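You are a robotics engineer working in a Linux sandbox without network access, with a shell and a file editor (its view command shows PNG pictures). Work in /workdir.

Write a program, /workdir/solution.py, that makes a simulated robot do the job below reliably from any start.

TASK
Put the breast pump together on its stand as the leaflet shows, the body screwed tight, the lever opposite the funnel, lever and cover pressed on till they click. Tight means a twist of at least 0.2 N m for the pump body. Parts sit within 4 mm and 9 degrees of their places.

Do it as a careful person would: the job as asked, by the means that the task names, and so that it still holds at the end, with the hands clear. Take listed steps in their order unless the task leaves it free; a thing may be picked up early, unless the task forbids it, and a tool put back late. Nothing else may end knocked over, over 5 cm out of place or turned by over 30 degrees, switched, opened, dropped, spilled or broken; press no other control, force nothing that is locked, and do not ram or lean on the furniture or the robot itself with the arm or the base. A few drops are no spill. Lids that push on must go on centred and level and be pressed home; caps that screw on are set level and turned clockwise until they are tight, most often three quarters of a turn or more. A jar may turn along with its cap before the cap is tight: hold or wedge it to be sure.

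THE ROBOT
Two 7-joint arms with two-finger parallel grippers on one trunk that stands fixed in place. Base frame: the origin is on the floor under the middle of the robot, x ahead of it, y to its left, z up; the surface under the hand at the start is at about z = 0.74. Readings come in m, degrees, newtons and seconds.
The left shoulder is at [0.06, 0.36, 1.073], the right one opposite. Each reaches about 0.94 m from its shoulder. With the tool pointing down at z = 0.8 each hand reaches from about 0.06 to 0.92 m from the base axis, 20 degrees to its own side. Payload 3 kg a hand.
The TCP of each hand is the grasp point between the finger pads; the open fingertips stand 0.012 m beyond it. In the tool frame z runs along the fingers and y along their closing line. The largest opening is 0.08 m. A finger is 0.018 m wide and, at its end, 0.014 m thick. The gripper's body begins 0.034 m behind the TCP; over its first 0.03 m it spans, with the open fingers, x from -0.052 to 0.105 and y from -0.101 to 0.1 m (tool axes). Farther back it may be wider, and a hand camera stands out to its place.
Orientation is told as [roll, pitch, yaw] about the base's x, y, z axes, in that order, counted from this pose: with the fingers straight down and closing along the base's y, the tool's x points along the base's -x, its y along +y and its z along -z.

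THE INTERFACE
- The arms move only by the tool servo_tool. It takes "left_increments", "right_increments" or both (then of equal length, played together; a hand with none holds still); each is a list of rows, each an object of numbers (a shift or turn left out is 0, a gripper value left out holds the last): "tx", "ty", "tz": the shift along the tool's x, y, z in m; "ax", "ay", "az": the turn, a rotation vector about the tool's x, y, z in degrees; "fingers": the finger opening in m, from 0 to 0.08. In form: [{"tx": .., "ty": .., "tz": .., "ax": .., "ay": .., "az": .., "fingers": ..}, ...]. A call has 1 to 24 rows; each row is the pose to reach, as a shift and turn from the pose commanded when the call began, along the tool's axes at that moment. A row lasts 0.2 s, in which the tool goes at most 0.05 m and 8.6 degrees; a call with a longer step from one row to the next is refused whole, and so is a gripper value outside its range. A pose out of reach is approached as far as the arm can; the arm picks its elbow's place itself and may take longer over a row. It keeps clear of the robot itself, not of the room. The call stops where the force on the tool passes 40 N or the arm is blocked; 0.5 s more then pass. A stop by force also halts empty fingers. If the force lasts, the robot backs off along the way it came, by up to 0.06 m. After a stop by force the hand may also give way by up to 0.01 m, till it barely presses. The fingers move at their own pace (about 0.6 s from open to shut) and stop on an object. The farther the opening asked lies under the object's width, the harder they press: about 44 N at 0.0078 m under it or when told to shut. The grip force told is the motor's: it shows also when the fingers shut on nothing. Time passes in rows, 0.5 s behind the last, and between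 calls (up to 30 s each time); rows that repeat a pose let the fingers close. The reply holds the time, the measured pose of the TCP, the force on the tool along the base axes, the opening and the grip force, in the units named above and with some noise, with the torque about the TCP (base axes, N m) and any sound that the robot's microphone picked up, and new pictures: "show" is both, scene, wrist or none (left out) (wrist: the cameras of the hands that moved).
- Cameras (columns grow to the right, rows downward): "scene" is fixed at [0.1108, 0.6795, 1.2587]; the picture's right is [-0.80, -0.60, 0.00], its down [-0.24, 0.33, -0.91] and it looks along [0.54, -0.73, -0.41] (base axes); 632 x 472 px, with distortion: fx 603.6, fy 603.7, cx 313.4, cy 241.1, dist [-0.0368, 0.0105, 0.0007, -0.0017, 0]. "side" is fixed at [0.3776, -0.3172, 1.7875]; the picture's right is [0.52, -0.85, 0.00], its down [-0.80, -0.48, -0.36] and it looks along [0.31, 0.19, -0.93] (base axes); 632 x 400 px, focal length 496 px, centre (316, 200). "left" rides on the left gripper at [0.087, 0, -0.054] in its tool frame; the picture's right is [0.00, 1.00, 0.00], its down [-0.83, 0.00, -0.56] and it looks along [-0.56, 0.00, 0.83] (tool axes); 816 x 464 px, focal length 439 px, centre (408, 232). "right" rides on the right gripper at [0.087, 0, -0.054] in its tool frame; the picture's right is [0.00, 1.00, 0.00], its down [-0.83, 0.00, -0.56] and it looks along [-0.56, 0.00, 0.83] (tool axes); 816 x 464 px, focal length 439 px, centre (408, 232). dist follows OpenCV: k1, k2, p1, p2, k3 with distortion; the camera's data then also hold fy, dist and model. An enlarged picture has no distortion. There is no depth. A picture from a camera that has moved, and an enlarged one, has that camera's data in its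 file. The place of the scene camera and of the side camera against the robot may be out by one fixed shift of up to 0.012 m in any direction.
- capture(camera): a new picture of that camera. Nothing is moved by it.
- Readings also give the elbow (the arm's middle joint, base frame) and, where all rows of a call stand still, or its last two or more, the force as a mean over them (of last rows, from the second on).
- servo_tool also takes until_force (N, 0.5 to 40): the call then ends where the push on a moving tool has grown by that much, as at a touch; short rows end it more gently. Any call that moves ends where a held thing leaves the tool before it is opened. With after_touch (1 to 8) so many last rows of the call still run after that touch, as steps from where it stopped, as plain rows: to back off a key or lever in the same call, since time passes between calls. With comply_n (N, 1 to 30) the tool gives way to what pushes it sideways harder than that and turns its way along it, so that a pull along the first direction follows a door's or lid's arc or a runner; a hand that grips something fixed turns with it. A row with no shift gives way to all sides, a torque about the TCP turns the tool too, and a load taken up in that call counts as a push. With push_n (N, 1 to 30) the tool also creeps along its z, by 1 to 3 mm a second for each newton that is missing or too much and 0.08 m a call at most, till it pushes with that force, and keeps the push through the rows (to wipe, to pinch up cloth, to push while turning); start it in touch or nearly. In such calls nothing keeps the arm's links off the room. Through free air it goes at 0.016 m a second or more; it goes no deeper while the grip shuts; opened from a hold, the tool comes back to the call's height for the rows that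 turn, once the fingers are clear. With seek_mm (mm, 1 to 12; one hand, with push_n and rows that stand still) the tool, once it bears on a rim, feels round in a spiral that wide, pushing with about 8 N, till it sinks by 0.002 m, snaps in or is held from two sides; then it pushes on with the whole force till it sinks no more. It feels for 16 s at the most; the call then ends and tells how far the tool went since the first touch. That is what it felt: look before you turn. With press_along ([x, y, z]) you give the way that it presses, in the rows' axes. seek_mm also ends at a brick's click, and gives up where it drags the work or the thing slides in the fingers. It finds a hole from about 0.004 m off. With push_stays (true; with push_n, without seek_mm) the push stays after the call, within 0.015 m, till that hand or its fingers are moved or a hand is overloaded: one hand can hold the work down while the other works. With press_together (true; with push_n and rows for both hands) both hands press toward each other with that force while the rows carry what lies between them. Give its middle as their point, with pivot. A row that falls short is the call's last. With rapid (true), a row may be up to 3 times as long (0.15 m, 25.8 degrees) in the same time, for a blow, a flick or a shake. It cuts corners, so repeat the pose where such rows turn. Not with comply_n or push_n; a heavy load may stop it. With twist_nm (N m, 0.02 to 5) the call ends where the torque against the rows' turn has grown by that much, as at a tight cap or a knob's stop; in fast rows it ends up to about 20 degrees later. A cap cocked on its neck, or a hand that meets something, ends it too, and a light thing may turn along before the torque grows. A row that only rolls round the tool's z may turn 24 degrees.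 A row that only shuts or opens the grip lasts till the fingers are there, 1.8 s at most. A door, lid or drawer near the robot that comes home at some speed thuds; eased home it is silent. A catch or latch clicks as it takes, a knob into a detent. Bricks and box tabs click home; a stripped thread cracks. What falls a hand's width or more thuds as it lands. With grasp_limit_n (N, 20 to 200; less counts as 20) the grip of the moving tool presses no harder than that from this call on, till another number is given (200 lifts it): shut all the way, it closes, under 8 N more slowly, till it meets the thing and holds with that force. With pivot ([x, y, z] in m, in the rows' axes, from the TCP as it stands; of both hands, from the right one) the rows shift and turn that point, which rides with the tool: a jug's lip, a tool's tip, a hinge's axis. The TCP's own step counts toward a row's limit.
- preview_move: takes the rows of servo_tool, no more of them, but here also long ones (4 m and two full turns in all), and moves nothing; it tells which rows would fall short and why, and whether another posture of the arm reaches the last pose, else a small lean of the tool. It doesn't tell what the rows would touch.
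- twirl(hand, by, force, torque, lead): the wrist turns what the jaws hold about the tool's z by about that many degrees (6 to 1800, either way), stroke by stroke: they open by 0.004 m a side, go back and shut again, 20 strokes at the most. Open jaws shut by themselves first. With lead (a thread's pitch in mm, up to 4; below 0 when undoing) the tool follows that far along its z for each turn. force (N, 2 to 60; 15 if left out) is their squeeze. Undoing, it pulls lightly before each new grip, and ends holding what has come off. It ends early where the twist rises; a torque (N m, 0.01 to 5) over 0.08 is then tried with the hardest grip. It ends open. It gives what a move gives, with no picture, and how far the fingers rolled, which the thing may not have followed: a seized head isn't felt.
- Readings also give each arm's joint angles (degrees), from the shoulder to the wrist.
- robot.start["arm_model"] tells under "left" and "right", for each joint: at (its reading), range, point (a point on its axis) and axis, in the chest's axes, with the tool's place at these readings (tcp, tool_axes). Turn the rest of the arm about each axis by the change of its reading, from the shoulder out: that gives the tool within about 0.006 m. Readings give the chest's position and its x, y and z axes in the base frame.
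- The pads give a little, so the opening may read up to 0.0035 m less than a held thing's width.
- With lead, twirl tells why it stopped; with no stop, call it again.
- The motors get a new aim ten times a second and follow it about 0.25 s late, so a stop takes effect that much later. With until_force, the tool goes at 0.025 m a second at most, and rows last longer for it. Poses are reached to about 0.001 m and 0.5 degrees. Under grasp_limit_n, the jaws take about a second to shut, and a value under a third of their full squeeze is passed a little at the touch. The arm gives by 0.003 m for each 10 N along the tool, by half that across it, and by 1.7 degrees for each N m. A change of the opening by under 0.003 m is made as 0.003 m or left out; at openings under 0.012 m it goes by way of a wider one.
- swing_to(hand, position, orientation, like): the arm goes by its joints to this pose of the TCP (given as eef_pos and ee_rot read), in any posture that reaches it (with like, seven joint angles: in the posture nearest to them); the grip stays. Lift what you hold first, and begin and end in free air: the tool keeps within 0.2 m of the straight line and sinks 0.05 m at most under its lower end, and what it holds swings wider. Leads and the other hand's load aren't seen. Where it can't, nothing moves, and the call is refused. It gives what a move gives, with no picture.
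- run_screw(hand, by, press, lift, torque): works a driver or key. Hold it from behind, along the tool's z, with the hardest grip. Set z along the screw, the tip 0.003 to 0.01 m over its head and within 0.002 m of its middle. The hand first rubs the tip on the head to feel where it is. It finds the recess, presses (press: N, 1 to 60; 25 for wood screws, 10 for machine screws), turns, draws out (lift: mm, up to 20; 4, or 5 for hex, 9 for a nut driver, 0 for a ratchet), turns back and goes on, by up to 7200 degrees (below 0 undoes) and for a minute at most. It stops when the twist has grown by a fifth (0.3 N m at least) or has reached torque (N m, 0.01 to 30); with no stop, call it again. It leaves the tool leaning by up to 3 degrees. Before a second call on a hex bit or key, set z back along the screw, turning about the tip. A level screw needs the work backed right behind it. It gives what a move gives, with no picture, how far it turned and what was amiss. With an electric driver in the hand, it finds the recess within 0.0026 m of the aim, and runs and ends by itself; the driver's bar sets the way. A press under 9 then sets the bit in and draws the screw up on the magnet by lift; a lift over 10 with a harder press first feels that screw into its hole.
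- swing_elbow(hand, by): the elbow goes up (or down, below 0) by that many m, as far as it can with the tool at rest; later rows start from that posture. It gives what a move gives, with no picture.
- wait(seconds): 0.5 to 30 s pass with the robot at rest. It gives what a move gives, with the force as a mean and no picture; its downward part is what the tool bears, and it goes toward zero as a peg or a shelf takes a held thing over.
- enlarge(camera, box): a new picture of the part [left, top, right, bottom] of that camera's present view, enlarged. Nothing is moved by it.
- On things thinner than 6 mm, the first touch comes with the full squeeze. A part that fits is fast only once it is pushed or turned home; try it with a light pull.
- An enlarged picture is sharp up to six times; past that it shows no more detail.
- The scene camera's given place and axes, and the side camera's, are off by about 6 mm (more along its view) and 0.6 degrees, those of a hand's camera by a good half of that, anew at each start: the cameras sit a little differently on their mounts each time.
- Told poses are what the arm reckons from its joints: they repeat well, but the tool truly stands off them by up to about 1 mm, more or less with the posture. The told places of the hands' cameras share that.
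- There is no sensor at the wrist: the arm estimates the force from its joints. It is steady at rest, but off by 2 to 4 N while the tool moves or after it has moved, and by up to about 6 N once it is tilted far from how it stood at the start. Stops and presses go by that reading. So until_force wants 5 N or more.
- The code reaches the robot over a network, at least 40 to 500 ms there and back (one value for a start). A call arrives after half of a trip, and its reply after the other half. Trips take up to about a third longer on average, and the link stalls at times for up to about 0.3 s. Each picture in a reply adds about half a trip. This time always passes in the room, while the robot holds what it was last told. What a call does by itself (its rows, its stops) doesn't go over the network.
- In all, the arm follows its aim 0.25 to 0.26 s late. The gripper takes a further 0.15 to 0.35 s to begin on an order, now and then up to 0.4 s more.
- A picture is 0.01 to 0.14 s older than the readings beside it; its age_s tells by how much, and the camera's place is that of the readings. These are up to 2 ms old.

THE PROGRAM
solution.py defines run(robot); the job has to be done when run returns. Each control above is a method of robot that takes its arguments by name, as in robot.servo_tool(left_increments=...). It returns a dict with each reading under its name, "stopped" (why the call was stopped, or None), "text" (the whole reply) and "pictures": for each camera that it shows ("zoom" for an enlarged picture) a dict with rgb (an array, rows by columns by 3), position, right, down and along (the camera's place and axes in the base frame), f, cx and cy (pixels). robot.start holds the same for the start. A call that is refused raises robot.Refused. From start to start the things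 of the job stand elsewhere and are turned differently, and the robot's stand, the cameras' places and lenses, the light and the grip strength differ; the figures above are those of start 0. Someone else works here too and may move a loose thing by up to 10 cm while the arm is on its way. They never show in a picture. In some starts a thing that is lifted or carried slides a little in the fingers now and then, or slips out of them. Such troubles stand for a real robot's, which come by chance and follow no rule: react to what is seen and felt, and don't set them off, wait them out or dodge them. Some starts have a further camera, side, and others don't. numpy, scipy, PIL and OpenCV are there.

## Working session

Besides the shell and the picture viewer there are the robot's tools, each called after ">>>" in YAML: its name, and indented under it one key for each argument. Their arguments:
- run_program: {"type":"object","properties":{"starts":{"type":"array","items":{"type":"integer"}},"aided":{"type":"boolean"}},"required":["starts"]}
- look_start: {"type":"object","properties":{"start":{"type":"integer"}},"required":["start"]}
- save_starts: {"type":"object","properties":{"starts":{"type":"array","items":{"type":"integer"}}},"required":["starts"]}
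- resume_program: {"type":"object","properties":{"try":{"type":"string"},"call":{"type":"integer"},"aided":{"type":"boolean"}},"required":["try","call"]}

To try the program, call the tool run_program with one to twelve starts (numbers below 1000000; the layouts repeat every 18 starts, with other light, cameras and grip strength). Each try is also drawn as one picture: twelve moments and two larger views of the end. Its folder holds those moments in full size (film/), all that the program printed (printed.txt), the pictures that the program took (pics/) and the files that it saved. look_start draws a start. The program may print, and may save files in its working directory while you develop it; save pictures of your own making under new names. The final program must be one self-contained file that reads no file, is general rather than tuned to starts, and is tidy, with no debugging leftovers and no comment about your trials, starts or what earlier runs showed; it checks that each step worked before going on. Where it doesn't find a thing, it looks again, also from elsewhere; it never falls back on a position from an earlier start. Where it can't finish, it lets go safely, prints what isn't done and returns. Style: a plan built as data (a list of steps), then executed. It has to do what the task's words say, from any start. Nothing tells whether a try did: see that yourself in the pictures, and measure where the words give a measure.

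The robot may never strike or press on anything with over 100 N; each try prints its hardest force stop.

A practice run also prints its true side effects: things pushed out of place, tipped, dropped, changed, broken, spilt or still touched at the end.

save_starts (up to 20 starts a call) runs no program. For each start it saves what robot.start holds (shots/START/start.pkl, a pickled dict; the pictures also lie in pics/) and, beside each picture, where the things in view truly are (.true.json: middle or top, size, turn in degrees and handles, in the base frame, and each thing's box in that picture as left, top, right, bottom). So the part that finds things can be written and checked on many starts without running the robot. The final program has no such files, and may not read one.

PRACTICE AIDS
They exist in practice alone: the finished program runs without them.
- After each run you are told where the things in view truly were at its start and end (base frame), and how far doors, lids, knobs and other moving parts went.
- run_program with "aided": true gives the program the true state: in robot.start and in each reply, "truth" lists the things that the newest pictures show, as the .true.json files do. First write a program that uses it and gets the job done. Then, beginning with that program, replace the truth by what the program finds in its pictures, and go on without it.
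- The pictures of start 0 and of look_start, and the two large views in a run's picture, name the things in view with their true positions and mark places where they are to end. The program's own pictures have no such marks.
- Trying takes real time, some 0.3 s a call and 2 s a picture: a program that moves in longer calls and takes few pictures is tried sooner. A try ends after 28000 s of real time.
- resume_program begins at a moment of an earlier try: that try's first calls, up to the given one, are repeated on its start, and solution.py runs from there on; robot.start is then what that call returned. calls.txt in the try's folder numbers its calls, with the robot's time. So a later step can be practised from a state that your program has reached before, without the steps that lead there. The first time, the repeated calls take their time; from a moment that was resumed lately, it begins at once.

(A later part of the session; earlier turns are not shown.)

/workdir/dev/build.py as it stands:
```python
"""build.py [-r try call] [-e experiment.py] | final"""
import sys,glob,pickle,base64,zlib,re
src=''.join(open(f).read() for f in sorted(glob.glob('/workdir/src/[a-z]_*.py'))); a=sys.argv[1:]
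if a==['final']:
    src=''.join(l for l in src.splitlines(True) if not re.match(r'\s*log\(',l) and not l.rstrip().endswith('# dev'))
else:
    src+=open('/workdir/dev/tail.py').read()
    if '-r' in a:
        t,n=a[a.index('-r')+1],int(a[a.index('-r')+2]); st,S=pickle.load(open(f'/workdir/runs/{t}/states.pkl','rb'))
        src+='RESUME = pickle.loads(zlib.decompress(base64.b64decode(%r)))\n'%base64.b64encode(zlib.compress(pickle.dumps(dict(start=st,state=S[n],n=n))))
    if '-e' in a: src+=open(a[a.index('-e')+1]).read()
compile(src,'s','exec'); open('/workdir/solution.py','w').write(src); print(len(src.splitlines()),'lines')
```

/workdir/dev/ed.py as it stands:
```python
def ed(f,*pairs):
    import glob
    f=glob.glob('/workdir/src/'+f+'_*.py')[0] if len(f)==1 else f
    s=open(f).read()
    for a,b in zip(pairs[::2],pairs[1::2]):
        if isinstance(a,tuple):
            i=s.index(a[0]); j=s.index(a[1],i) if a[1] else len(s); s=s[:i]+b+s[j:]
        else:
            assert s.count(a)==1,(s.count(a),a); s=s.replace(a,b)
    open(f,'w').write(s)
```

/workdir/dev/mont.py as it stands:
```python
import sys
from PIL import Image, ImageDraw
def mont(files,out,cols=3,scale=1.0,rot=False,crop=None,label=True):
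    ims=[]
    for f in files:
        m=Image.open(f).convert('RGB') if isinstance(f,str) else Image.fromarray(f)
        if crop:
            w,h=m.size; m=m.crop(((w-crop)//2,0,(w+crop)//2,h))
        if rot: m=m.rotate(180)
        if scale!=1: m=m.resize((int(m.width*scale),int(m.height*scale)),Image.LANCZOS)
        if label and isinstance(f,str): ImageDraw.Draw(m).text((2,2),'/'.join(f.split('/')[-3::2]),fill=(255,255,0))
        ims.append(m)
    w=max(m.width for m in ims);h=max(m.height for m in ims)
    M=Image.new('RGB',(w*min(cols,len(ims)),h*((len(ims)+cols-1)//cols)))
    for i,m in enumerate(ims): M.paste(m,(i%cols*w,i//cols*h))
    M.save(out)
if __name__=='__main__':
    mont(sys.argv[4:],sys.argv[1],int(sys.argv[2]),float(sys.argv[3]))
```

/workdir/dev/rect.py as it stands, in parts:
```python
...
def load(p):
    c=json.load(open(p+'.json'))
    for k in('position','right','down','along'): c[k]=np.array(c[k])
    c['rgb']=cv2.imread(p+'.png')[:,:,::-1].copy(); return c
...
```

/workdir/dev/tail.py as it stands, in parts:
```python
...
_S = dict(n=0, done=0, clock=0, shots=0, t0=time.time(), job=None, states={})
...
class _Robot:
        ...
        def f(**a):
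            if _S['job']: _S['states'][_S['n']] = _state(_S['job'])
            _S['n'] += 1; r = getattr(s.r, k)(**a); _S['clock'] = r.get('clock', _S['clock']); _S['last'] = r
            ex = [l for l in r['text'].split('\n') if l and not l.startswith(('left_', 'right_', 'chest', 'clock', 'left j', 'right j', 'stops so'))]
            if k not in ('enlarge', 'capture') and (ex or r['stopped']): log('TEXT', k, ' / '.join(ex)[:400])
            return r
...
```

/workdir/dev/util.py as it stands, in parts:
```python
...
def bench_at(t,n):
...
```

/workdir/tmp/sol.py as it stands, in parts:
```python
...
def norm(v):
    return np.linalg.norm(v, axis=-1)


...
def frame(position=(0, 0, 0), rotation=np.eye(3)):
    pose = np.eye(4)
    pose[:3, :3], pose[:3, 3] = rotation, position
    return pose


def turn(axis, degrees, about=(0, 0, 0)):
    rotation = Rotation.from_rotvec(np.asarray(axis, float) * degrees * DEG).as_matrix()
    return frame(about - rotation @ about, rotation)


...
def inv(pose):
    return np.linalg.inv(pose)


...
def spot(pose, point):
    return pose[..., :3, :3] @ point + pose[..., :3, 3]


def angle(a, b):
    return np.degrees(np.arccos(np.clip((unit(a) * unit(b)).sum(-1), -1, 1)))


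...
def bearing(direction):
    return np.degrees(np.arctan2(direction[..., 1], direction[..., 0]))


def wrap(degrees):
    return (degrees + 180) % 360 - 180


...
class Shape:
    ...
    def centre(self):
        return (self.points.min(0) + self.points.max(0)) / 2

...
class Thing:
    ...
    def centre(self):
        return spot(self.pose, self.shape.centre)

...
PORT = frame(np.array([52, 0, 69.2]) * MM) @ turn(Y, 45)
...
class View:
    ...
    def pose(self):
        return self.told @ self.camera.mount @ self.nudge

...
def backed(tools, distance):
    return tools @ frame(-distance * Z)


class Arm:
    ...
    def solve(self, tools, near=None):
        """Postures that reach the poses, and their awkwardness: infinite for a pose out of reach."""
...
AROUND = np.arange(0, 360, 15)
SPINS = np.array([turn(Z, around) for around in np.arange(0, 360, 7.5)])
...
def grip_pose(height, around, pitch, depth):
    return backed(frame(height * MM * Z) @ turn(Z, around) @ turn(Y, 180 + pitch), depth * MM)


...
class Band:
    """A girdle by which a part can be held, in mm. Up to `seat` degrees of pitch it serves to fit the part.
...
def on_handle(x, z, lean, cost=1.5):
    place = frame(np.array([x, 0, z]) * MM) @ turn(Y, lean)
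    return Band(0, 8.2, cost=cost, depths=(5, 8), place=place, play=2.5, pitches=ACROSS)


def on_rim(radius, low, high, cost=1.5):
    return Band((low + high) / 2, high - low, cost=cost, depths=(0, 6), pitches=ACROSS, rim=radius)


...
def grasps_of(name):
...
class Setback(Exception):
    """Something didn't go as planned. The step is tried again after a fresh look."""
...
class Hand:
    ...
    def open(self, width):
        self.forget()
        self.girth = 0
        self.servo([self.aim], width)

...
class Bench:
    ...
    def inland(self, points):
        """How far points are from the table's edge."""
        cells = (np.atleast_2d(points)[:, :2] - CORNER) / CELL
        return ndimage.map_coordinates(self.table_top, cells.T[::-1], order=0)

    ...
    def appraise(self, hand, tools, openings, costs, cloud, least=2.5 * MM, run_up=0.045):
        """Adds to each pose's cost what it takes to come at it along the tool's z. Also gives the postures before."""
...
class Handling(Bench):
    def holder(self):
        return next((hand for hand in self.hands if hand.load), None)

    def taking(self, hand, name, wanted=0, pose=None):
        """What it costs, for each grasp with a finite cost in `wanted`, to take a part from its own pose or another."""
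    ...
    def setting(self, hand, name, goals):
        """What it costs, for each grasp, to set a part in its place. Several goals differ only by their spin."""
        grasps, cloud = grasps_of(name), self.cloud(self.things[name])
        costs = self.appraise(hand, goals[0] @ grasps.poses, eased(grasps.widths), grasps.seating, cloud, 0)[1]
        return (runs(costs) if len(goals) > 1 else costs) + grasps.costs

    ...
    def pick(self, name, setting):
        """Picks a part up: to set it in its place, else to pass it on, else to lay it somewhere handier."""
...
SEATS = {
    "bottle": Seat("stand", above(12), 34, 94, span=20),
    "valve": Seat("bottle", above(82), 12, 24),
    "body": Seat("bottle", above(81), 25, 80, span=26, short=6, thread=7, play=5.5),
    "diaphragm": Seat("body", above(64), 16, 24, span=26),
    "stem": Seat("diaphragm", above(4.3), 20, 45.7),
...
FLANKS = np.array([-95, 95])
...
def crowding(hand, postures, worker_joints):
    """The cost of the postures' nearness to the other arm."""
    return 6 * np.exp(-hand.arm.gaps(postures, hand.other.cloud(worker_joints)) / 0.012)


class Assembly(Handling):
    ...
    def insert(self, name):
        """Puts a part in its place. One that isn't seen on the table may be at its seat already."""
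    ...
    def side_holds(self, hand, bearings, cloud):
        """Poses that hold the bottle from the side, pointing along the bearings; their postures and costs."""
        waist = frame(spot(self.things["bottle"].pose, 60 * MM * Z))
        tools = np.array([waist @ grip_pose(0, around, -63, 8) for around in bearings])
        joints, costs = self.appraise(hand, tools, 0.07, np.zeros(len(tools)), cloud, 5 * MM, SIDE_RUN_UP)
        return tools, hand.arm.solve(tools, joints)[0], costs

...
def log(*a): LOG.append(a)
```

```bash
cd /workdir && cat dev/sum.sh dev/rg.sh; cat dev/tail.py; ls runs/049_start104; grep -h "fetch lever" runs/0[34]*/log.txt | awk '{$1="";print}' | cut -c1-100 | head -80
```

```text
#!/bin/bash
for d in $(ls -d /workdir/runs/$1_start* | sort -t t -k3 -n); do echo "== $(basename $d) $(grep -c STEP $d/log.txt) $(tail -1 $d/log.txt)"; grep -B${2:-0} "SETBACK\|Error" $d/log.txt | cut -c1-200 | head -${3:-8}; done
#!/bin/bash
# rg.sh try from to [width]
awk -v a=$2 -v b=$3 '/^#/{n=substr($1,2)+0} n>=a&&n<=b' /workdir/runs/$1/log.txt | grep -v ' find (' | cut -c1-${4:-170}


# ---- dev harness
import pickle, time, traceback, base64, zlib, os
np.set_printoptions(precision=2, suppress=True, linewidth=250, legacy='1.25')
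_S = dict(n=0, done=0, clock=0, shots=0, t0=time.time(), job=None, states={})
_f = open('log.txt', 'w')
def _fmt(x):
    if isinstance(x, (float, np.floating)) or (isinstance(x, np.ndarray) and x.ndim == 0): return '%.3g' % x
    if isinstance(x, (list, tuple)): return '(' + ' '.join(map(_fmt, x)) + ')'
    if isinstance(x, np.ndarray): return '[' + ' '.join('%g' % round(v, 1 if abs(x).max() > 1.5 else 2) for v in x.ravel()) + ']'
    if isinstance(x, dict): return ' '.join(k + _fmt(v) for k, v in x.items())
    return str(x)
def log(*a): print('#%d %.0fs' % (_S['n'], _S['clock']), *map(_fmt, a), file=_f, flush=True)
def shot(views, things, job):
    ims = []
    for v in views:
        im = np.array(v.picture['rgb'])
        for t in things:
            tr = Trace(t, v, list(job.things.values()), 2 * MM)
            if len(tr.local):
                for p, s in zip(tr.pixels.round().astype(int), tr.support()): im[p[1]-1:p[1]+2, p[0]-1:p[0]+2] = (0, 255, 0) if s > .4 else (255, 0, 0)
        ims.append(cv2.resize(im, (816, 464))[::-1, ::-1])
    name = 'v%03d.jpg' % _S['n']; cv2.imwrite(name, np.hstack(ims)[..., ::-1]); return name
def _state(j):
    return dict(things={n: t.pose for n, t in j.things.items()}, pump=list(j.pump), extra=dict(done=_S['done'], fitter=j.fitter and j.fitter.name, clicks=j.clicks),
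                hands=[dict(aim=h.aim, tool=h.tool, width=h.width, joints=h.joints, mount=h.camera.mount, hold=h.hold, busy=h.busy, girth=h.girth, load=[n for n, t in j.things.items() if t is h.load]) for h in j.hands])
class _Robot:
    def __init__(s, r): s.r = r; s.Refused = r.Refused; s.start = r.start
    def __getattr__(s, k):
        def f(**a):
            if _S['job']: _S['states'][_S['n']] = _state(_S['job'])
            _S['n'] += 1; r = getattr(s.r, k)(**a); _S['clock'] = r.get('clock', _S['clock']); _S['last'] = r
            ex = [l for l in r['text'].split('\n') if l and not l.startswith(('left_', 'right_', 'chest', 'clock', 'left j', 'right j', 'stops so'))]
            if k not in ('enlarge', 'capture') and (ex or r['stopped']): log('TEXT', k, ' / '.join(ex)[:400])
            return r
        return f
_init = Bench.__init__
def _new(self, robot):
    _init(self, robot); _S['job'] = self
    if RESUME:
        st = RESUME['state']; self.things = {n: Thing(SHAPES[n], p) for n, p in st['things'].items()}; self.pump = st['pump']
        _S['done'] = st['extra']['done']; self.fitter = self.hands[st['extra']['fitter'] == 'right']; self.clicks = st['extra'].get('clicks', 0)
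        top = np.zeros(CELLS[::-1]); top[50:520, 50:300] = 1; self.table_top = ndimage.distance_transform_edt(top) * CELL
        for h, d in zip(self.hands, st['hands']):
            h.aim, h.camera.mount, h.hold, h.busy = d['aim'], d['mount'], d['hold'], d['busy']
            h.girth = d.get('girth', 0); h.load = self.things[d['load'][0]] if d['load'] else None
        self.call('wait', seconds=0.5)
Bench.__init__ = _new
_run = run
def run(robot):
    r = _Robot(robot); _S['aided'] = 'truth' in robot.start
    if RESUME:
        r.start = RESUME['start']; _S['n'] = RESUME['n']
        for h in ('left', 'right'): r.start['pictures'][h]['rgb'] = np.zeros((464, 816, 3), np.uint8)
    try: (EXPERIMENT or _run)(r)
    except BaseException: log(traceback.format_exc()); print(traceback.format_exc().split('\n')[-2])
    if _S['job']: _S['states'][_S['n']] = _state(_S['job'])
    st = {k: v for k, v in r.start.items() if k not in ('pictures', 'truth', 'text')}
    st['pictures'] = {h: {k: v for k, v in r.start['pictures'][h].items() if k != 'rgb'} for h in ('left', 'right')}
    pickle.dump((st, _S['states']), open('states.pkl', 'wb')); log('END real', time.time() - _S['t0'], 'cpu', time.process_time())
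RESUME = None
EXPERIMENT = None
def tru(job, *names, cam='scene'):
    if not _S.get('aided'): return
    T = job.call('capture', camera=cam).get('truth')
    if T:
        T = T if isinstance(T, dict) else {t['name']: t for t in T}
        log('TRUTH', *[(k.split()[-1], np.array(t['centre']) * 1000, t.get('yaw'), t.get('tilt')) for k, t in T.items() if k.split()[-1] in names])
    return T
calls.txt
film
film.png
log.txt
pics
printed.txt
solution.py
states.pkl
v044.jpg
v050.jpg
v060.jpg
v064.jpg
v070.jpg
v077.jpg
v080.jpg
v087.jpg
v092.jpg
v096.jpg
v1073.jpg
v1079.jpg
v1086.jpg
v1094.jpg
v1101.jpg
v146.jpg
v152.jpg
v159.jpg
v162.jpg
v169.jpg
v174.jpg
v180.jpg
v186.jpg
v195.jpg
v203.jpg
v212.jpg
v215.jpg
v222.jpg
v227.jpg
v232.jpg
v244.jpg
v256.jpg
v268.jpg
v280.jpg
v308.jpg
v321.jpg
v343.jpg
v355.jpg
v367.jpg
v389.jpg
v394.jpg
v405.jpg
v413.jpg
v418.jpg
v424.jpg
v432.jpg
v435.jpg
v442.jpg
v447.jpg
v453.jpg
v459.jpg
v467.jpg
v470.jpg
v476.jpg
v481.jpg
v487.jpg
v493.jpg
v500.jpg
v508.jpg
v518.jpg
v521.jpg
v535.jpg
v617.jpg
v701.jpg
v707.jpg
v714.jpg
v730.jpg
v824.jpg
v830.jpg
v837.jpg
v853.jpg
v952.jpg
v958.jpg
v965.jpg
v979.jpg
 535s fetch lever right 9.03 0.0228 [19.3 -21.5 11.4] [-0.5 0.87 -0] (0.957 1.05)
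 539s fetch lever left 9.77 0.0228 [6 -28.2 11.4] [0 1 -0] (1.12 1.15)
 505s fetch lever right 11.6 0.0082 [-57.5 -7.7 -25.3] [-0.26 0.97 0.04] (1.03 1.07)
 762s fetch lever right 9.93 0.0228 [6 -22.2 11.4] [-0.26 0.97 -0] (1.05 1.02)
 512s fetch lever right 10.3 0.0228 [6 -28.2 11.4] [0 1 -0] (1.07 1.62)
 458s fetch lever right 9.84 0.0228 [6 -22.2 11.4] [-0.26 0.97 -0] (1.15 1.15)
 594s fetch lever right 11.1 0.0228 [2.2 -28.8 11.4] [0.13 0.99 -0] (1.06 0.928)
 1218s fetch lever right 3.3 0.051 [-0 -0 18] [0 0 -1] (1.04 0.934)
 705s fetch lever right 9.75 0.0228 [6 -28.2 11.4] [0 1 -0] (1.02 0.947)
 492s fetch lever right 9.62 0.0228 [6 -22.2 11.4] [-0.26 0.97 -0] (1.14 1.05)
 617s fetch lever right 9.2 0.0228 [19.3 -21.5 11.4] [-0.5 0.87 -0] (1.03 1.25)
 571s fetch lever right 8.9 0.0228 [19.3 -21.5 11.4] [-0.5 0.87 -0] (0.996 1.09)
 653s fetch lever left 9.21 0.0228 [19.3 -21.5 11.4] [-0.5 0.87 -0] (0.995 1.09)
 617s fetch lever right 10.3 0.0228 [6 -28.2 11.4] [0 1 -0] (1.07 1.61)
 1105s fetch lever left 3.33 0.051 [0 0 18] [-0 -0 -1] (1.07 1.66)
 506s fetch lever right 9.02 0.0228 [19.3 -21.5 11.4] [-0.5 0.87 -0] (0.982 1.07)
 474s fetch lever right 11.6 0.0082 [-57.5 -7.7 -25.3] [-0.26 0.97 0.04] (1.04 1.08)
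 591s fetch lever right 9.93 0.0228 [6 -22.2 11.4] [-0.26 0.97 -0] (1.06 1.03)
 451s fetch lever right 9.82 0.0228 [6 -22.2 11.4] [-0.26 0.97 -0] (1.14 1.14)
 558s fetch lever right 9.77 0.0228 [6 -22.2 11.4] [-0.26 0.97 -0] (1.15 1.15)
 583s fetch lever right 11.1 0.0228 [2.2 -28.8 11.4] [0.13 0.99 -0] (1.1 0.971)
 730s fetch lever right 9.05 0.0228 [19.3 -21.5 11.4] [-0.5 0.87 -0] (1.09 0.97)
 823s fetch lever right 9.06 0.0228 [19.3 -21.5 11.4] [-0.5 0.87 -0] (1.09 0.97)
 916s fetch lever right 9.06 0.0228 [19.3 -21.5 11.4] [-0.5 0.87 -0] (1.1 0.968)
 1009s fetch lever right 9.05 0.0228 [19.3 -21.5 11.4] [-0.5 0.87 -0] (1.09 0.969)
 1100s fetch lever right 9.05 0.0228 [19.3 -21.5 11.4] [-0.5 0.87 -0] (1.09 0.968)
 1195s fetch lever right 9.05 0.0228 [19.3 -21.5 11.4] [-0.5 0.87 -0] (1.09 0.969)
 1287s fetch lever right 9.05 0.0228 [19.3 -21.5 11.4] [-0.5 0.87 -0] (1.09 0.971)
 592s fetch lever right 9.91 0.0228 [6 -28.2 11.4] [0 1 -0] (1.05 0.98)
 469s fetch lever right 9.65 0.0228 [6 -22.2 11.4] [-0.26 0.97 -0] (1.19 1.1)
 528s fetch lever right 9.16 0.0228 [19.3 -21.5 11.4] [-0.5 0.87 -0] (1.02 1.24)
 606s fetch lever right 12.5 0.0228 [27.6 6.7 11.4] [-0.79 -0.61 -0] (1.02 1.24)
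 690s fetch lever right 12.6 0.0228 [27.6 6.7 11.4] [-0.79 -0.61 -0] (1.02 1.24)
 770s fetch lever right 12.6 0.0228 [27.6 6.7 11.4] [-0.79 -0.61 -0] (1.02 1.23)
 854s fetch lever right 12.6 0.0228 [27.6 6.7 11.4] [-0.79 -0.61 -0] (1.02 1.23)
 937s fetch lever right 12.6 0.0228 [27.6 6.7 11.4] [-0.79 -0.61 -0] (1.02 1.23)
 1020s fetch lever right 12.6 0.0228 [27.6 6.7 11.4] [-0.79 -0.61 -0] (1.02 1.23)
 1104s fetch lever right 12.6 0.0228 [27.6 6.7 11.4] [-0.79 -0.61 -0] (1.02 1.23)
 497s fetch lever right 9.3 0.0228 [19.3 -21.5 11.4] [-0.5 0.87 -0] (1.06 1.12)
 580s fetch lever right 9.58 0.0228 [6 -22.2 11.4] [-0.26 0.97 -0] (1.07 1.24)
 524s fetch lever right 9.44 0.0082 [-58.5 -7.5 -54.1] [-0.25 0.93 0.26] (1.06 0.998)
 512s fetch lever right 10.3 0.0228 [6 -28.2 11.4] [0 1 -0] (1.06 1.61)
 593s fetch lever right 9.07 0.0228 [19.3 21.5 11.4] [-0.5 -0.87 0] (1.06 1.62)
 608s fetch lever right 11.4 0.0082 [-57.5 -7.7 -25.3] [-0.26 0.97 0.04] (1.03 1.06)
 518s fetch lever right 12.2 0.0228 [-9.6 -27.2 11.4] [0.13 0.99 -0] (1.1 0.983)
 842s fetch lever right 10.9 0.0228 [9.6 -27.2 11.4] [-0.13 0.99 0] (1.07 0.981)
 934s fetch lever right 8.99 0.051 [-0 0 4] [0 -0 1] (1.07 0.98)
 1052s fetch lever right 13.3 0.0228 [-19.3 21.5 11.4] [0.5 -0.87 -0] (1.07 0.98)
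 604s fetch lever right 9.27 0.0228 [19.3 -21.5 11.4] [-0.5 0.87 -0] (1.07 1.3)
 495s fetch lever right 10.2 0.0228 [7.5 -28 11.4] [-0.26 0.97 -0] (1.11 1.03)
 508s fetch lever right 10.1 0.0228 [6 -22.2 11.4] [-0.26 0.97 -0] (1.12 1.19)
 504s fetch lever right 9.56 0.0228 [6 -22.2 11.4] [-0.26 0.97 -0] (1.09 1.13)
 483s fetch lever right 10.3 0.0082 [-58.9 -7.7 -40] [-0.26 0.97 -0] (1.07 1.12)
 565s fetch lever right 11.1 0.0228 [16.3 23.8 11.4] [-0.38 -0.92 0] (1.07 1.12)
 518s fetch lever right 9.51 0.0228 [6 -22.2 11.4] [-0.26 0.97 -0] (1.02 0.985)
 506s fetch lever left 9.72 0.0082 [-57.5 -7.1 -54.1] [-0.37 0.89 0.26] (1.08 1.11)
 698s fetch lever right 11.7 0.0082 [-57.5 -7.7 -25.3] [-0.26 0.97 0.04] (1.07 1.03)
 673s fetch lever right 9.89 0.0228 [6 -22.2 11.4] [-0.26 0.97 -0] (1.02 0.993)
 572s fetch lever right 9.04 0.0228 [19.3 -21.5 11.4] [-0.5 0.87 -0] (1 1.1)
 628s fetch lever right 9.76 0.0228 [6 -22.2 11.4] [-0.26 0.97 -0] (1.18 1.19)
 913s fetch lever right 12.3 0.0228 [-9.6 -27.2 11.4] [0.13 0.99 -0] (1.07 0.956)
 782s fetch lever right 9.7 0.0228 [6 -22.2 11.4] [-0.26 0.97 -0] (1.18 1.1)
 607s fetch lever right 9.3 0.0228 [19.3 -21.5 11.4] [-0.5 0.87 -0] (1.1 1.33)
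 625s fetch lever right 9.48 0.0228 [19.3 -21.5 11.4] [-0.5 0.87 -0] (1.13 1.19)
 600s fetch lever right 9.57 0.0228 [6 -22.2 11.4] [-0.26 0.97 -0] (1.05 1.24)
 664s fetch lever right 10.1 0.0228 [6 -22.2 11.4] [-0.26 0.97 -0] (1.11 1.19)
 618s fetch lever right 9.52 0.0228 [6 -22.2 11.4] [-0.26 0.97 -0] (1.09 1.13)
 614s fetch lever right 10.6 0.0082 [-58.9 -7.7 -40] [-0.26 0.97 -0] (1.07 1.11)
 700s fetch lever right 13.5 0.0082 [-60.5 4.3 -54.5] [-0 -0.87 0.5] (1.07 1.11)
 574s fetch lever left 9.48 0.0082 [-57.5 -7.1 -54.1] [-0.37 0.89 0.26] (1.11 1.13)
 635s fetch lever right 11.4 0.0082 [-57.5 -7.7 -25.3] [-0.26 0.97 0.04] (0.966 0.993)
 598s fetch lever right 9.87 0.0228 [6 -22.2 11.4] [-0.26 0.97 -0] (1.01 0.974)
 820s fetch lever right 11.3 0.0228 [-13.1 -25.7 11.4] [0.26 0.97 0] (1.01 1.54)
 768s fetch lever right 9.73 0.0228 [6 -22.2 11.4] [-0.26 0.97 -0] (1.21 1.23)
 759s fetch lever right 12.2 0.0228 [-9.6 -27.2 11.4] [0.13 0.99 0] (1.09 0.983)
 654s fetch lever right 10.8 0.0228 [9.6 -27.2 11.4] [-0.13 0.99 0] (1.04 0.954)
 584s fetch lever right 9.65 0.0228 [6 -22.2 11.4] [-0.26 0.97 -0] (1.19 1.1)
 591s fetch lever right 9.32 0.0228 [6 -22.2 11.4] [-0.26 0.97 -0] (1.12 1.35)
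 631s fetch lever right 8.98 0.0228 [19.3 -21.5 11.4] [-0.5 0.87 -0] (1.12 1.35)
 566s fetch lever right 9.45 0.0228 [19.3 -21.5 11.4] [-0.5 0.87 -0] (1.08 1.14)
```

```bash
cd /workdir && cat > dev/t43.py <<'E'
from util import *
rows=[]
for d in sorted(glob.glob('runs/02[89]_start*')+glob.glob('runs/0[34]*_start*')):
    try: st,S=pickle.load(open(d+'/states.pkl','rb'))
    except Exception as e: continue
    last=None
    for n in sorted(S):
        for k,h in enumerate(S[n]['hands']):
            if h['load']==['lever'] and 'body' in S[n]['things'] and 'tool' in h:
                rel=inv(S[n]['things']['body'])@h['tool']
                if norm(rel[:3,3]-(0,0,.085))<.012: last=(n,k,inv(h['hold'])[:3,3]*1000,bearing(rel[:3,0]),angle(rel[:3,2],-Z),rel[:3,3]*1000)
    if last: rows.append((d[5:],)+last)
for r in sorted(rows,key=lambda r:r[3][2]): print(r[0],r[1],r[2],r[3].round(1),round(r[4]),round(r[5],1),r[6].round(1))
E
python3 dev/t43.py
```

```text
028_start32 402 0 [ 0.2  0.1 13.8] -53 1.1 [-1.2 -1.  83.4]
031_start50 457 0 [ 0.4 -0.7 13.9] -52 1.8 [ 0.  -1.1 83.7]
029_start38 366 0 [-0.1 -0.3 14.2] -22 0.7 [ 0.3 -2.2 84.3]
048_start86 544 0 [-0.8 -0.3 14.4] 38 0.5 [-1.1 -1.8 83.6]
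049_start104 527 0 [ 0.6  0.3 14.5] 37 0.4 [-1.1 -0.4 83.6]
048_start97 509 0 [-0.3 -0.5 14.9] -143 0.3 [-1.5  0.8 85.1]
028_start26 359 0 [-0.1  0.3 15.1] -37 0.2 [ 0.3 -0.4 85.4]
041_start50 396 0 [ 0.3  0.3 15.2] 37 0.6 [-0.7 -0.7 84.3]
031_start54 384 0 [-0.4  0.1 16.6] -14 0.9 [-0.7 -0.9 85.6]
041_start64 488 0 [ 0.3 -0.3 16.9] -166 0.4 [ 0.8 -1.4 86.5]
049_start117 479 1 [ 0.4 -0.2 17. ] -173 0.3 [-1.8 -0.6 84.9]
030_start58 527 1 [ 0.1 -0.  17. ] -13 1.2 [ 1.3 -0.6 87.8]
041_start63 399 1 [ 0.1 -0.2 17. ] 7 0.3 [-1.  -0.6 85.1]
031_start56 353 0 [-0.5 -0.1 17.1] 52 0.4 [-0.3 -1.1 87. ]
028_start30 379 0 [-0.1 -0.2 17.1] -45 1.1 [ 0.  -0.7 87.5]
031_start46 404 0 [ 0.1 -0.  17.2] -165 0.3 [ 0.7 -0.9 86.3]
032_start46 409 0 [ 0.1 -0.  17.2] -165 0.3 [ 0.5 -0.9 86.1]
033_start46 412 0 [ 0.1 -0.  17.2] -165 0.6 [ 1.  -1.3 87.3]
034_start46 414 0 [ 0.1 -0.  17.2] -166 0.6 [ 1.2 -0.3 85.8]
048_start88 504 0 [-0.9  0.4 17.2] -38 0.7 [-0.9  1.8 86.8]
041_start53 430 0 [ 0.5  0.  17.2] -16 0.5 [-0.4  1.1 86.3]
031_start47 386 0 [-0.1  0.3 17.2] -37 0.2 [ 0.8 -1.1 87.3]
049_start101 445 0 [ 0.  -0.1 17.3] -37 0.3 [ 0.9 -1.3 86.7]
031_start66 442 0 [-0.9  0.1 17.3] 15 0.8 [-1.  -1.1 86.5]
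048_start99 453 1 [-0.5 -0.5 17.3] 15 0.9 [-2.4 -0.7 86.7]
028_start24 398 0 [-0.7  0.6 17.4] -37 0.2 [-0.4  1.7 87.7]
031_start40 401 0 [ 0.1 -0.3 17.4] -15 0.5 [-0.3  1.4 87.6]
028_start35 366 0 [ 1.7 -1.5 17.4] -13 8.6 [ 2.  -0.  88.5]
049_start105 436 0 [-0.7  0.5 17.5] -38 0.0 [-1.   1.6 87.8]
048_start76 457 0 [ 0.5 -0.1 17.5] -14 0.4 [-1.1  0.8 87. ]
048_start89 466 0 [-0.5  0.2 17.5] -16 0.4 [-2.   1.9 88.1]
028_start28 427 0 [-0.1  0.  17.5] -166 1.0 [-0.1  1.2 87. ]
041_start60 381 0 [-0.6  0.2 17.5] -38 0.7 [-1.2  0.9 88.3]
041_start59 386 0 [-0.2  0.4 17.6] -38 0.3 [ 0.2  1.4 87.8]
028_start27 387 1 [ 0.4 -0.3 17.6] -44 0.4 [ 1.6 -1.1 86.2]
041_start46 470 0 [-0.5 -0.  17.6] -165 0.2 [ 0.1 -1.1 86.7]
029_start41 384 0 [-0.  -0.1 17.6] -45 0.6 [-0.3 -1.2 88.1]
048_start91 440 0 [-0.1  0.1 17.7] -38 0.6 [-0.4  1.8 87.2]
048_start96 496 0 [-0.4  0.2 17.7] -38 0.6 [-1.3  1.4 87.9]
030_start47 471 0 [-0.2 -0.2 17.7] -37 0.1 [ 0.8 -1.2 88.1]
030_start48 383 0 [-0.5  0.6 17.7] -45 0.3 [-0.2 -1.3 87.5]
049_start107 475 0 [ 0.6 -0.  17.7] -16 0.6 [-0.6  1.  87.7]
029_start25 377 0 [-0.1 -0.5 17.7] -169 2.0 [-0.2  0.5 88. ]
030_start51 439 0 [ 0.5 -0.5 17.8] -45 0.5 [-0.8  0.3 87.4]
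048_start90 442 0 [-0.3 -0.4 17.8] -17 0.6 [-1.   1.  86.9]
029_start37 387 0 [-0.7  0.3 17.8] -38 0.8 [-0.2 -0.8 87.3]
041_start51 615 0 [-1.   0.1 17.8] 166 0.1 [-1.5  0.3 87.5]
030_start40 408 0 [-0.8 -0.5 17.8] -15 0.5 [-2.2  0.9 87.7]
028_start22 382 0 [ 0.2 -0.2 17.8] -15 0.2 [-0.1  0.7 87.9]
030_start53 448 0 [ 0.5 -0.3 17.9] -12 0.1 [ 0.4 -1.2 87.6]
049_start103 550 0 [-0.5  0.8 17.9] -38 0.3 [-0.6  2.7 87.6]
049_start113 436 0 [ 0.6 -0.2 17.9] -38 0.7 [ 1.9 -1.8 87.8]
029_start43 378 0 [-0.3 -0.6 17.9] -172 1.0 [-1.7  0.9 87.6]
031_start51 387 0 [ 0.1 -0.2 17.9] -46 0.3 [-0.6  0.7 87.8]
049_start108 430 0 [-0.4  0.2 17.9] -16 0.4 [-0.7  2.1 86.6]
030_start50 799 1 [-0.2 -0.2 18. ] 55 0.4 [ 1.   0.7 88.1]
028_start33 386 0 [-0.2 -0.  18. ] -45 0.6 [-1.8  1.3 88.2]
041_start57 405 0 [-0.5  0.2 18. ] -37 0.2 [-1.5  2.  88.4]
029_start39 606 1 [-0.4  0.3 18.1] -37 0.3 [-1.  -0.9 88.3]
030_start52 398 0 [-0.9  0.1 18.1] -37 0.8 [-0.9 -0.9 88. ]
049_start109 628 0 [-0.2  0.  18.1] -38 0.4 [-0.2  1.8 87.5]
048_start85 449 0 [-0.6  0.7 18.2] -38 0.2 [-0.7  2.5 87.8]
029_start36 468 0 [-0.3 -0.1 18.2] -15 0.5 [-1.2 -0.9 88. ]
030_start66 695 0 [ 0.3 -0.4 18.3] -44 0.8 [-0.5 -0.4 87.7]
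041_start62 369 0 [-0.6  0.5 18.3] -37 0.5 [-0.5 -1.2 88. ]
029_start44 353 0 [ 0.   0.3 18.3] -37 0.3 [-0.1 -0.3 88.4]
030_start45 387 1 [ 0.7 -1.  18.3] -45 0.9 [ 2.5 -0.5 88.2]
031_start52 392 0 [-0.4  0.5 18.3] -37 0.9 [-0.2 -0.6 88.3]
030_start46 411 0 [-0.7 -0.5 18.3] -165 0.3 [ 0.3 -1.4 87.5]
029_start40 378 0 [ 0.3 -1.  18.4] -37 0.7 [-0.   0.6 88.5]
048_start95 491 0 [-0.7  0.2 18.4] -38 0.3 [-0.8  1.4 87.9]
049_start106 447 0 [-0.6  0.4 18.6] -38 1.4 [-1.  -1.1 88. ]
041_start61 449 0 [ 0.1 -0.2 18.6] -159 3.5 [-0.8  1.2 88.3]
049_start102 486 0 [-0.1 -0.8 18.6] 31 0.3 [ 0.1 -1.6 86.9]
029_start42 395 0 [-0.4  0.3 18.7] -37 0.4 [-0.4 -0.6 89. ]
029_start34 458 0 [-0.6  0.6 18.7] -35 2.2 [-0.7 -0.8 88.5]
031_start55 391 0 [ 0.3  0.1 18.8] -35 2.2 [ 0.9 -0.6 88.8]
043_start65 566 0 [-0.2  0.4 18.8] -65 0.7 [ 0.1  0.5 94.9]
030_start49 376 0 [-0.8  0.4 18.9] -37 0.5 [-0.7 -1.4 87.8]
031_start49 466 0 [-0.3  0.4 19. ] -37 0.7 [ 0.1 -1.  88.3]
049_start100 493 0 [-1.1 -0.4 19.1] -168 3.0 [-0.2 -1.6 88. ]
041_start65 439 0 [-0.3  0.4 19.5] -37 0.4 [-0.1 -0.7 89.3]
042_start65 440 0 [-0.3  0.4 19.5] -37 0.3 [ 0.5 -1.  90. ]
029_start26 364 0 [ 0.2 -0.4 19.7] -35 1.0 [ 0.4 -1.4 89.9]
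```

```bash
cd /workdir && cp -r src tmp/src_049 && cat > tmp/e.py <<'E'
import sys; sys.path.insert(0,'dev')
from ed import ed
ed('e','''    "lever": [Band(11, 51, seat=0, berth=2), on_handle(-59.5, -25, 9), on_handle(-61, -40, 0), on_handle(-60.5, -52, 0),
              on_handle(-62, -63, 11, 2), on_handle(-62, -63, 23, 3), on_handle(-53, -1, 26, 2),
              on_handle(-61, -40, -12, 2.5), on_rim(23, 0, 22.8, 0)],
''','''    "lever": [Band(11, 51, seat=0, depths=(7,), berth=2), Band(11, 51, depths=(3.5,), berth=2),
              on_handle(-59.5, -25, 9), on_handle(-61, -40, 0), on_handle(-60.5, -52, 0), on_handle(-62, -63, 11, 2),
              on_handle(-62, -63, 23, 3), on_handle(-53, -1, 26, 2), on_handle(-61, -40, -12, 2.5),
              on_rim(23, 0, 22.8, 0)],
''')
ed('i','''        for hand in self.hands:
            holding, costs = self.side_holds(hand.other, AROUND, cloud)[1:]
            far = sum(not np.isfinite(self.taking(hand, part, grasps_of(part).seating)[1].min())
                      for part, seat in SEATS.items() if seat.slanted and part in self.things)
            for k, side in itertools.product(np.flatnonzero(np.isfinite(costs)), FLANKS):
                port = frame(body.pose[:3, 3]) @ turn(Z, AROUND[k] + side) @ PORT
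                tools = np.array([port @ grip_pose(50, around, 0, 0) for around in AROUND[::3]])
                joints, awkward = hand.arm.solve(tools)
                drawn, more = hand.arm.solve(backed(tools, 0.1), joints)
                overhang = max(0.1 - self.inland(spot(port, 0.1 * Z))[0], 0)
                cost = costs[k] + np.sort(awkward + more)[1] / 2 + 3 * far + 25 * overhang
                cost += crowding(hand.other, holding[[k]], np.vstack([joints, drawn]))[0]
                choices.append((cost, hand, AROUND[k] + side))
                _S.setdefault("face", []).append((cost, hand.name, wrap(AROUND[k] + side), side, costs[k], np.sort(awkward + more)[1] / 2, far))  # dev
''','''        for hand in self.hands:
            holding, costs = self.side_holds(hand.other, AROUND, cloud)[1:]
            far = sum(not np.isfinite(self.taking(hand, part, grasps_of(part).seating)[1].min())
                      for part, seat in SEATS.items() if seat.slanted and part in self.things)
            for k, side in itertools.product(np.flatnonzero(np.isfinite(costs)), FLANKS):
                cost, postures = self.port_work(hand, AROUND[k] + side, cloud)
                strayed = min(max(self.port_work(hand, AROUND[k] + side + stray, cloud)[0] for stray in (-20, 20)), 6)
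                cost += costs[k] + strayed / 3 + 3 * far + crowding(hand.other, holding[[k]], postures)[0]
                choices.append((cost, hand, AROUND[k] + side))
                _S.setdefault("face", []).append((cost, hand.name, wrap(AROUND[k] + side), side, costs[k], strayed, far))  # dev
''','''    def face(self, name):
''','''    def port_work(self, hand, around, cloud):
        """What it costs a hand to work on the port if that points along a bearing, and the postures for it."""
        port = frame(self.things["body"].pose[:3, 3]) @ turn(Z, around) @ PORT
        tools = port @ SPINS[::6] @ grip_pose(50, 0, 0, 0)
        costs = self.appraise(hand, tools, 0.07, np.zeros(len(tools)), cloud, 0)[1]
        joints = hand.arm.solve(tools)[0]
        overhang = max(0.1 - self.inland(spot(port, 0.1 * Z))[0], 0)
        return np.sort(costs)[1] + 25 * overhang, np.vstack([joints, hand.arm.solve(backed(tools, 0.1), joints)[0]])

    def face(self, name):
''','''        self.fitter = None
''','''        self.fitter, self.joined = None, []
''','''        part, seat = self.things[name], SEATS[name]
        try:
''','''        part, seat = self.things[name], SEATS[name]
        if name in self.joined:
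            raise Setback("the pump is out of its stand")
        try:
''','''            raise Setback(f"the {name} hasn't gone down its thread")
''','''            raise Setback(f"the {name} hasn't gone down its thread")
        self.joined = list(self.pump)
''')
ed('h','''            hand = self.holder() or self.pick(name, setting)
''','''            if not np.isfinite(list(setting.values())).any():
                raise Setback(f"the {name}'s place can't be reached")
            hand = self.holder() or self.pick(name, setting)
''')
E
python3 tmp/e.py && cat > dev/t44.py <<'E'
from util import *
import re
sol._S={}
class Stop(Exception): pass
for d in sorted(glob.glob('runs/04[89]_start*')):
    l=[l for l in open(d+'/log.txt') if 's face ' in l]
    if not l: continue
    n=int(l[0].split()[0][1:]); j=bench_at(d[5:],n); sol._S.clear()
    def tr(*a,**k): raise Stop
    j.travel=tr; t0=time.time()
    try: j.face('body')
    except Stop: pass
    F=sorted(sol._S['face'])
    print(d[5:],j.things['stand'].centre[:2],l[0].split()[3:6],'->',[(round(f[0],1),f[1][0],int(f[2]%360),round(f[5],1)) for f in F[:4]],'%.0fs'%(time.time()-t0),flush=True)
E
python3 dev/t44.py 2>&1 | sed 's/np.float64//g'
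```

```text
048_start76 [0.61 0.12] ['5.69', 'left', '200'] -> [((6.3), 'l', 200, (1.8)), ((8.8), 'l', 185, 6), ((9.1), 'l', 170, 6), ((11.7), 'l', 215, (1.1))] 5s
048_start85 [0.38 0.  ] ['4.03', 'left', '200'] -> [((5.7), 'l', 5, (0.6)), ((6.5), 'l', 55, (0.9)), ((6.8), 'l', 40, (0.5)), ((7.2), 'l', 25, (0.4))] 15s
048_start86 [ 0.58 -0.15] ['5.3', 'left', '440'] -> [((5.6), 'l', 80, (0.9)), ((6.6), 'l', 95, (1.4)), ((6.6), 'l', 155, (1.8)), ((7.0), 'l', 170, (1.7))] 6s
048_start87 [ 0.65 -0.04] ['5.45', 'left', '200'] -> [((5.8), 'l', 200, (1.0)), ((6.4), 'l', 185, (1.5)), ((7.0), 'l', 170, (2.1)), ((8.1), 'l', 155, (2.2))] 4s
048_start88 [0.4  0.03] ['3.68', 'left', '215'] -> [((4.6), 'l', 55, (0.9)), ((4.9), 'l', 40, (0.5)), ((5.3), 'l', 70, (1.7)), ((6.1), 'l', 25, (0.4))] 13s
048_start89 [ 0.44 -0.13] ['3.97', 'left', '185'] -> [((4.5), 'l', 50, (0.6)), ((4.8), 'l', 65, (1.0)), ((5.6), 'l', 80, (1.5)), ((7.4), 'l', 95, (2.8))] 11s
048_start90 [ 0.44 -0.04] ['3.64', 'left', '200'] -> [((5.0), 'l', 40, (0.4)), ((5.0), 'l', 55, (0.7)), ((5.8), 'l', 80, (1.6)), ((6.0), 'l', 25, (0.9))] 11s
048_start91 [ 0.41 -0.07] ['3.63', 'left', '200'] -> [((5.0), 'l', 65, (1.1)), ((5.8), 'l', 80, (2.1)), ((7.0), 'l', 5, 6), ((7.1), 'r', 305, (0.8))] 12s
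048_start95 [ 0.39 -0.02] ['3.87', 'left', '200'] -> [((4.3), 'l', 5, (1.0)), ((6.4), 'l', 80, (3.0)), ((6.5), 'l', 55, (0.9)), ((6.7), 'l', 40, (0.5))] 14s
048_start96 [ 0.5  -0.12] ['4.48', 'left', '185'] -> [((5.5), 'l', 80, (1.2)), ((5.6), 'l', 185, (1.7)), ((6.2), 'l', 170, (2.1)), ((6.6), 'l', 95, (2.0))] 9s
048_start97 [ 0.5  -0.13] ['3.74', 'left', '185'] -> [((4.8), 'l', 185, (1.6)), ((5.1), 'l', 65, (0.7)), ((5.5), 'l', 80, (1.2)), ((5.8), 'l', 170, (2.0))] 9s
048_start99 [ 0.45 -0.02] ['3.78', 'left', '200'] -> [((5.3), 'l', 55, (0.6)), ((5.3), 'l', 40, (0.4)), ((6.2), 'l', 70, (1.1)), ((6.3), 'l', 25, (0.9))] 9s
049_start100 [0.59 0.07] ['3.72', 'left', '40'] -> [((5.5), 'l', 40, 6), ((6.2), 'l', 200, (1.5)), ((7.1), 'l', 185, (2.5)), ((8.3), 'l', 170, 6)] 5s
049_start101 [0.52 0.11] ['3.28', 'left', '40'] -> [((3.5), 'l', 40, (0.6)), ((3.7), 'l', 55, (0.4)), ((10.0), 'l', 170, 6), ((11.2), 'r', 160, (0.9))] 7s
049_start102 [ 0.38 -0.13] ['3.63', 'left', '380'] -> [((3.9), 'l', 35, (0.5)), ((4.2), 'l', 20, (1.7)), ((4.2), 'l', 50, (0.8)), ((4.8), 'l', 65, (1.4))] 13s
049_start103 [0.38 0.  ] ['5.27', 'left', '200'] -> [((5.7), 'l', 5, (0.6)), ((6.5), 'l', 55, (1.0)), ((6.8), 'l', 40, (0.6)), ((7.2), 'l', 25, (0.4))] 16s
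049_start104 [ 0.58 -0.15] ['5.29', 'left', '440'] -> [((5.6), 'l', 80, (0.9)), ((6.5), 'l', 155, (1.8)), ((6.6), 'l', 95, (1.5)), ((6.8), 'l', 170, (1.7))] 6s
049_start105 [ 0.65 -0.04] ['5.46', 'left', '200'] -> [((5.8), 'l', 200, (1.0)), ((6.4), 'l', 185, (1.5)), ((6.9), 'l', 170, (2.1)), ((8.1), 'l', 155, (2.2))] 5s
049_start106 [0.4  0.03] ['4.23', 'left', '55'] -> [((4.5), 'l', 55, (0.8)), ((4.8), 'l', 40, (0.5)), ((5.3), 'l', 70, (1.6)), ((6.0), 'l', 25, (0.4))] 15s
049_start107 [ 0.44 -0.13] ['3.96', 'left', '185'] -> [((4.5), 'l', 50, (0.6)), ((4.8), 'l', 65, (0.9)), ((5.6), 'l', 80, (1.5)), ((7.4), 'l', 95, (2.8))] 12s
049_start108 [ 0.44 -0.04] ['3.64', 'left', '200'] -> [((5.0), 'l', 40, (0.4)), ((5.0), 'l', 55, (0.7)), ((5.8), 'l', 80, (1.6)), ((6.1), 'l', 25, (0.9))] 13s
049_start109 [ 0.4  -0.05] ['4.44', 'left', '200'] -> [((6.0), 'l', 80, (2.5)), ((6.9), 'l', 5, 6), ((7.2), 'l', 40, (0.5)), ((7.5), 'r', 305, (0.8))] 14s
049_start113 [ 0.39 -0.02] ['4.01', 'left', '365'] -> [((4.3), 'l', 5, (0.9)), ((6.4), 'l', 80, (3.1)), ((6.5), 'l', 55, (0.9)), ((6.7), 'l', 40, (0.5))] 14s
049_start117 [ 0.45 -0.02] ['4.45', 'left', '200'] -> [((5.3), 'l', 55, (0.6)), ((5.3), 'l', 40, (0.4)), ((6.2), 'l', 70, (1.1)), ((6.3), 'l', 200, (3.0))] 10s
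```

```bash
cd /workdir && (python3 dev/dry.py 'range(0,18,2)' > tmp/d0.txt 2>&1 & python3 dev/dry.py 'range(1,18,2)' > tmp/d1.txt 2>&1; wait; cat tmp/d0.txt tmp/d1.txt)
```

```text
0 ok [0.44 -0.04] sta:l1 bot:l0 val:r2 bod:r5 m screw:r0@90 face:l6@440 dia:r1 ste:r0 lev:r9 m fun:l1 cus:l2 cov:l2 56s
2 ok [0.49 0.1] bot:l0 val:l0 bod:l5 m screw:r0@135 face:l3@40 dia:l0 ste:r0 lev:l9 m fun:l1 cus:l1 cov:l1 46s
4 ok [0.61 0.12] sta:l0 bot:r1 val:l1 bod:l8 m screw:r0@90 face:l6@200 dia:r0 ste:l0 lev:r9 m fun:l2 cus:l3 cov:l1 49s
6 ok [0.5 -0.12] sta:l0 bot:l0 val:l1 bod:l0 screw:l0@225 face:l5@440 dia:l0 ste:l1 lev:r9 m fun:l1 cus:l2 cov:l1 46s
8 ok [0.48 0.05] bot:l1 val:r0 bod:l5 m screw:r0@90 face:l4@55 dia:r0 ste:r1 lev:r9 m fun:l1 cus:l1 cov:l2 52s
10 ok [0.59 0.07] sta:l0 bot:l0 val:l0 bod:l6 m screw:l0@225 face:l6@40 dia:r0 ste:r0 lev:r12 m fun:l1 cus:l2 cov:l2 42s
12 ok [0.62 0.09] sta:l0 bot:l0 val:l0 bod:r7 m screw:r0@105 face:l6@200 dia:l0 ste:r1 lev:r10 m fun:l2 cus:l2 cov:l1 49s
14 ok [0.58 -0.15] sta:r1 bot:r0 val:l2 bod:r6 m screw:l0@240 face:l6@440 dia:r0 ste:l1 lev:r11 m fun:l1 cus:l2 cov:l1 51s
16 ok [0.39 0.03] sta:r1 bot:r0 val:r1 bod:l8 m screw:r0@105 face:l5@55 dia:r1 ste:r0 lev:r9 m fun:l1 cus:l1 cov:l2 59s
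1 ok [0.45 -0.12] sta:l0 bot:l0 val:l1 bod:r8 m screw:r0@90 face:l5@425 dia:l0 ste:l0 lev:r9 m fun:l1 cus:l2 cov:l1 58s
3 ok [0.57 -0.13] sta:l0 bot:r0 val:r0 bod:l5 m screw:l0@240 face:l5@170 dia:l2 ste:r2 lev:r10 m fun:l1 cus:l2 cov:l2 49s
5 ok [0.41 -0.01] sta:l1 bot:r0 val:l1 bod:r6 m screw:r0@150 face:l6@55 dia:l1 ste:l0 lev:r10 m fun:l1 cus:l1 cov:l1 54s
7 ok [0.5 -0.13] sta:l0 bot:r0 val:l1 bod:l6 m screw:r0@90 face:l5@185 dia:l1 ste:l0 lev:r10 m fun:l1 cus:l2 cov:l1 46s
9 ok [0.45 -0.02] sta:r1 bot:r2 val:l0 bod:l12 m screw:r0@150 face:l5@40 dia:l0 ste:r1 lev:l9 m fun:l0 cus:l1 cov:l1 53s
11 ok [0.52 0.11] sta:l0 bot:r0 val:l1 bod:l6 m screw:r0@135 face:l3@40 dia:l1 ste:r1 lev:r10 m fun:l0 cus:l1 cov:l1 42s
13 ok [0.39 0] sta:l1 bot:l1 val:l1 bod:l6 m screw:r0@105 face:l6@55 dia:l1 ste:r1 lev:r9 m fun:l1 cus:l2 cov:l1 51s
15 ok [0.65 -0.04] sta:r0 bot:r0 val:l0 bod:l6 m screw:l0@240 face:l6@200 dia:r0 ste:r0 lev:r10 m fun:l1 cus:l1 cov:l1 46s
17 ok [0.45 -0.14] sta:l0 bot:l0 val:l0 bod:l7 m screw:r0@105 face:l5@410 dia:l1 ste:l1 lev:r9 m fun:l1 cus:l1 cov:l1 47s
```

```bash
cd /workdir && python3 dev/build.py
```

```text
2260 lines
```

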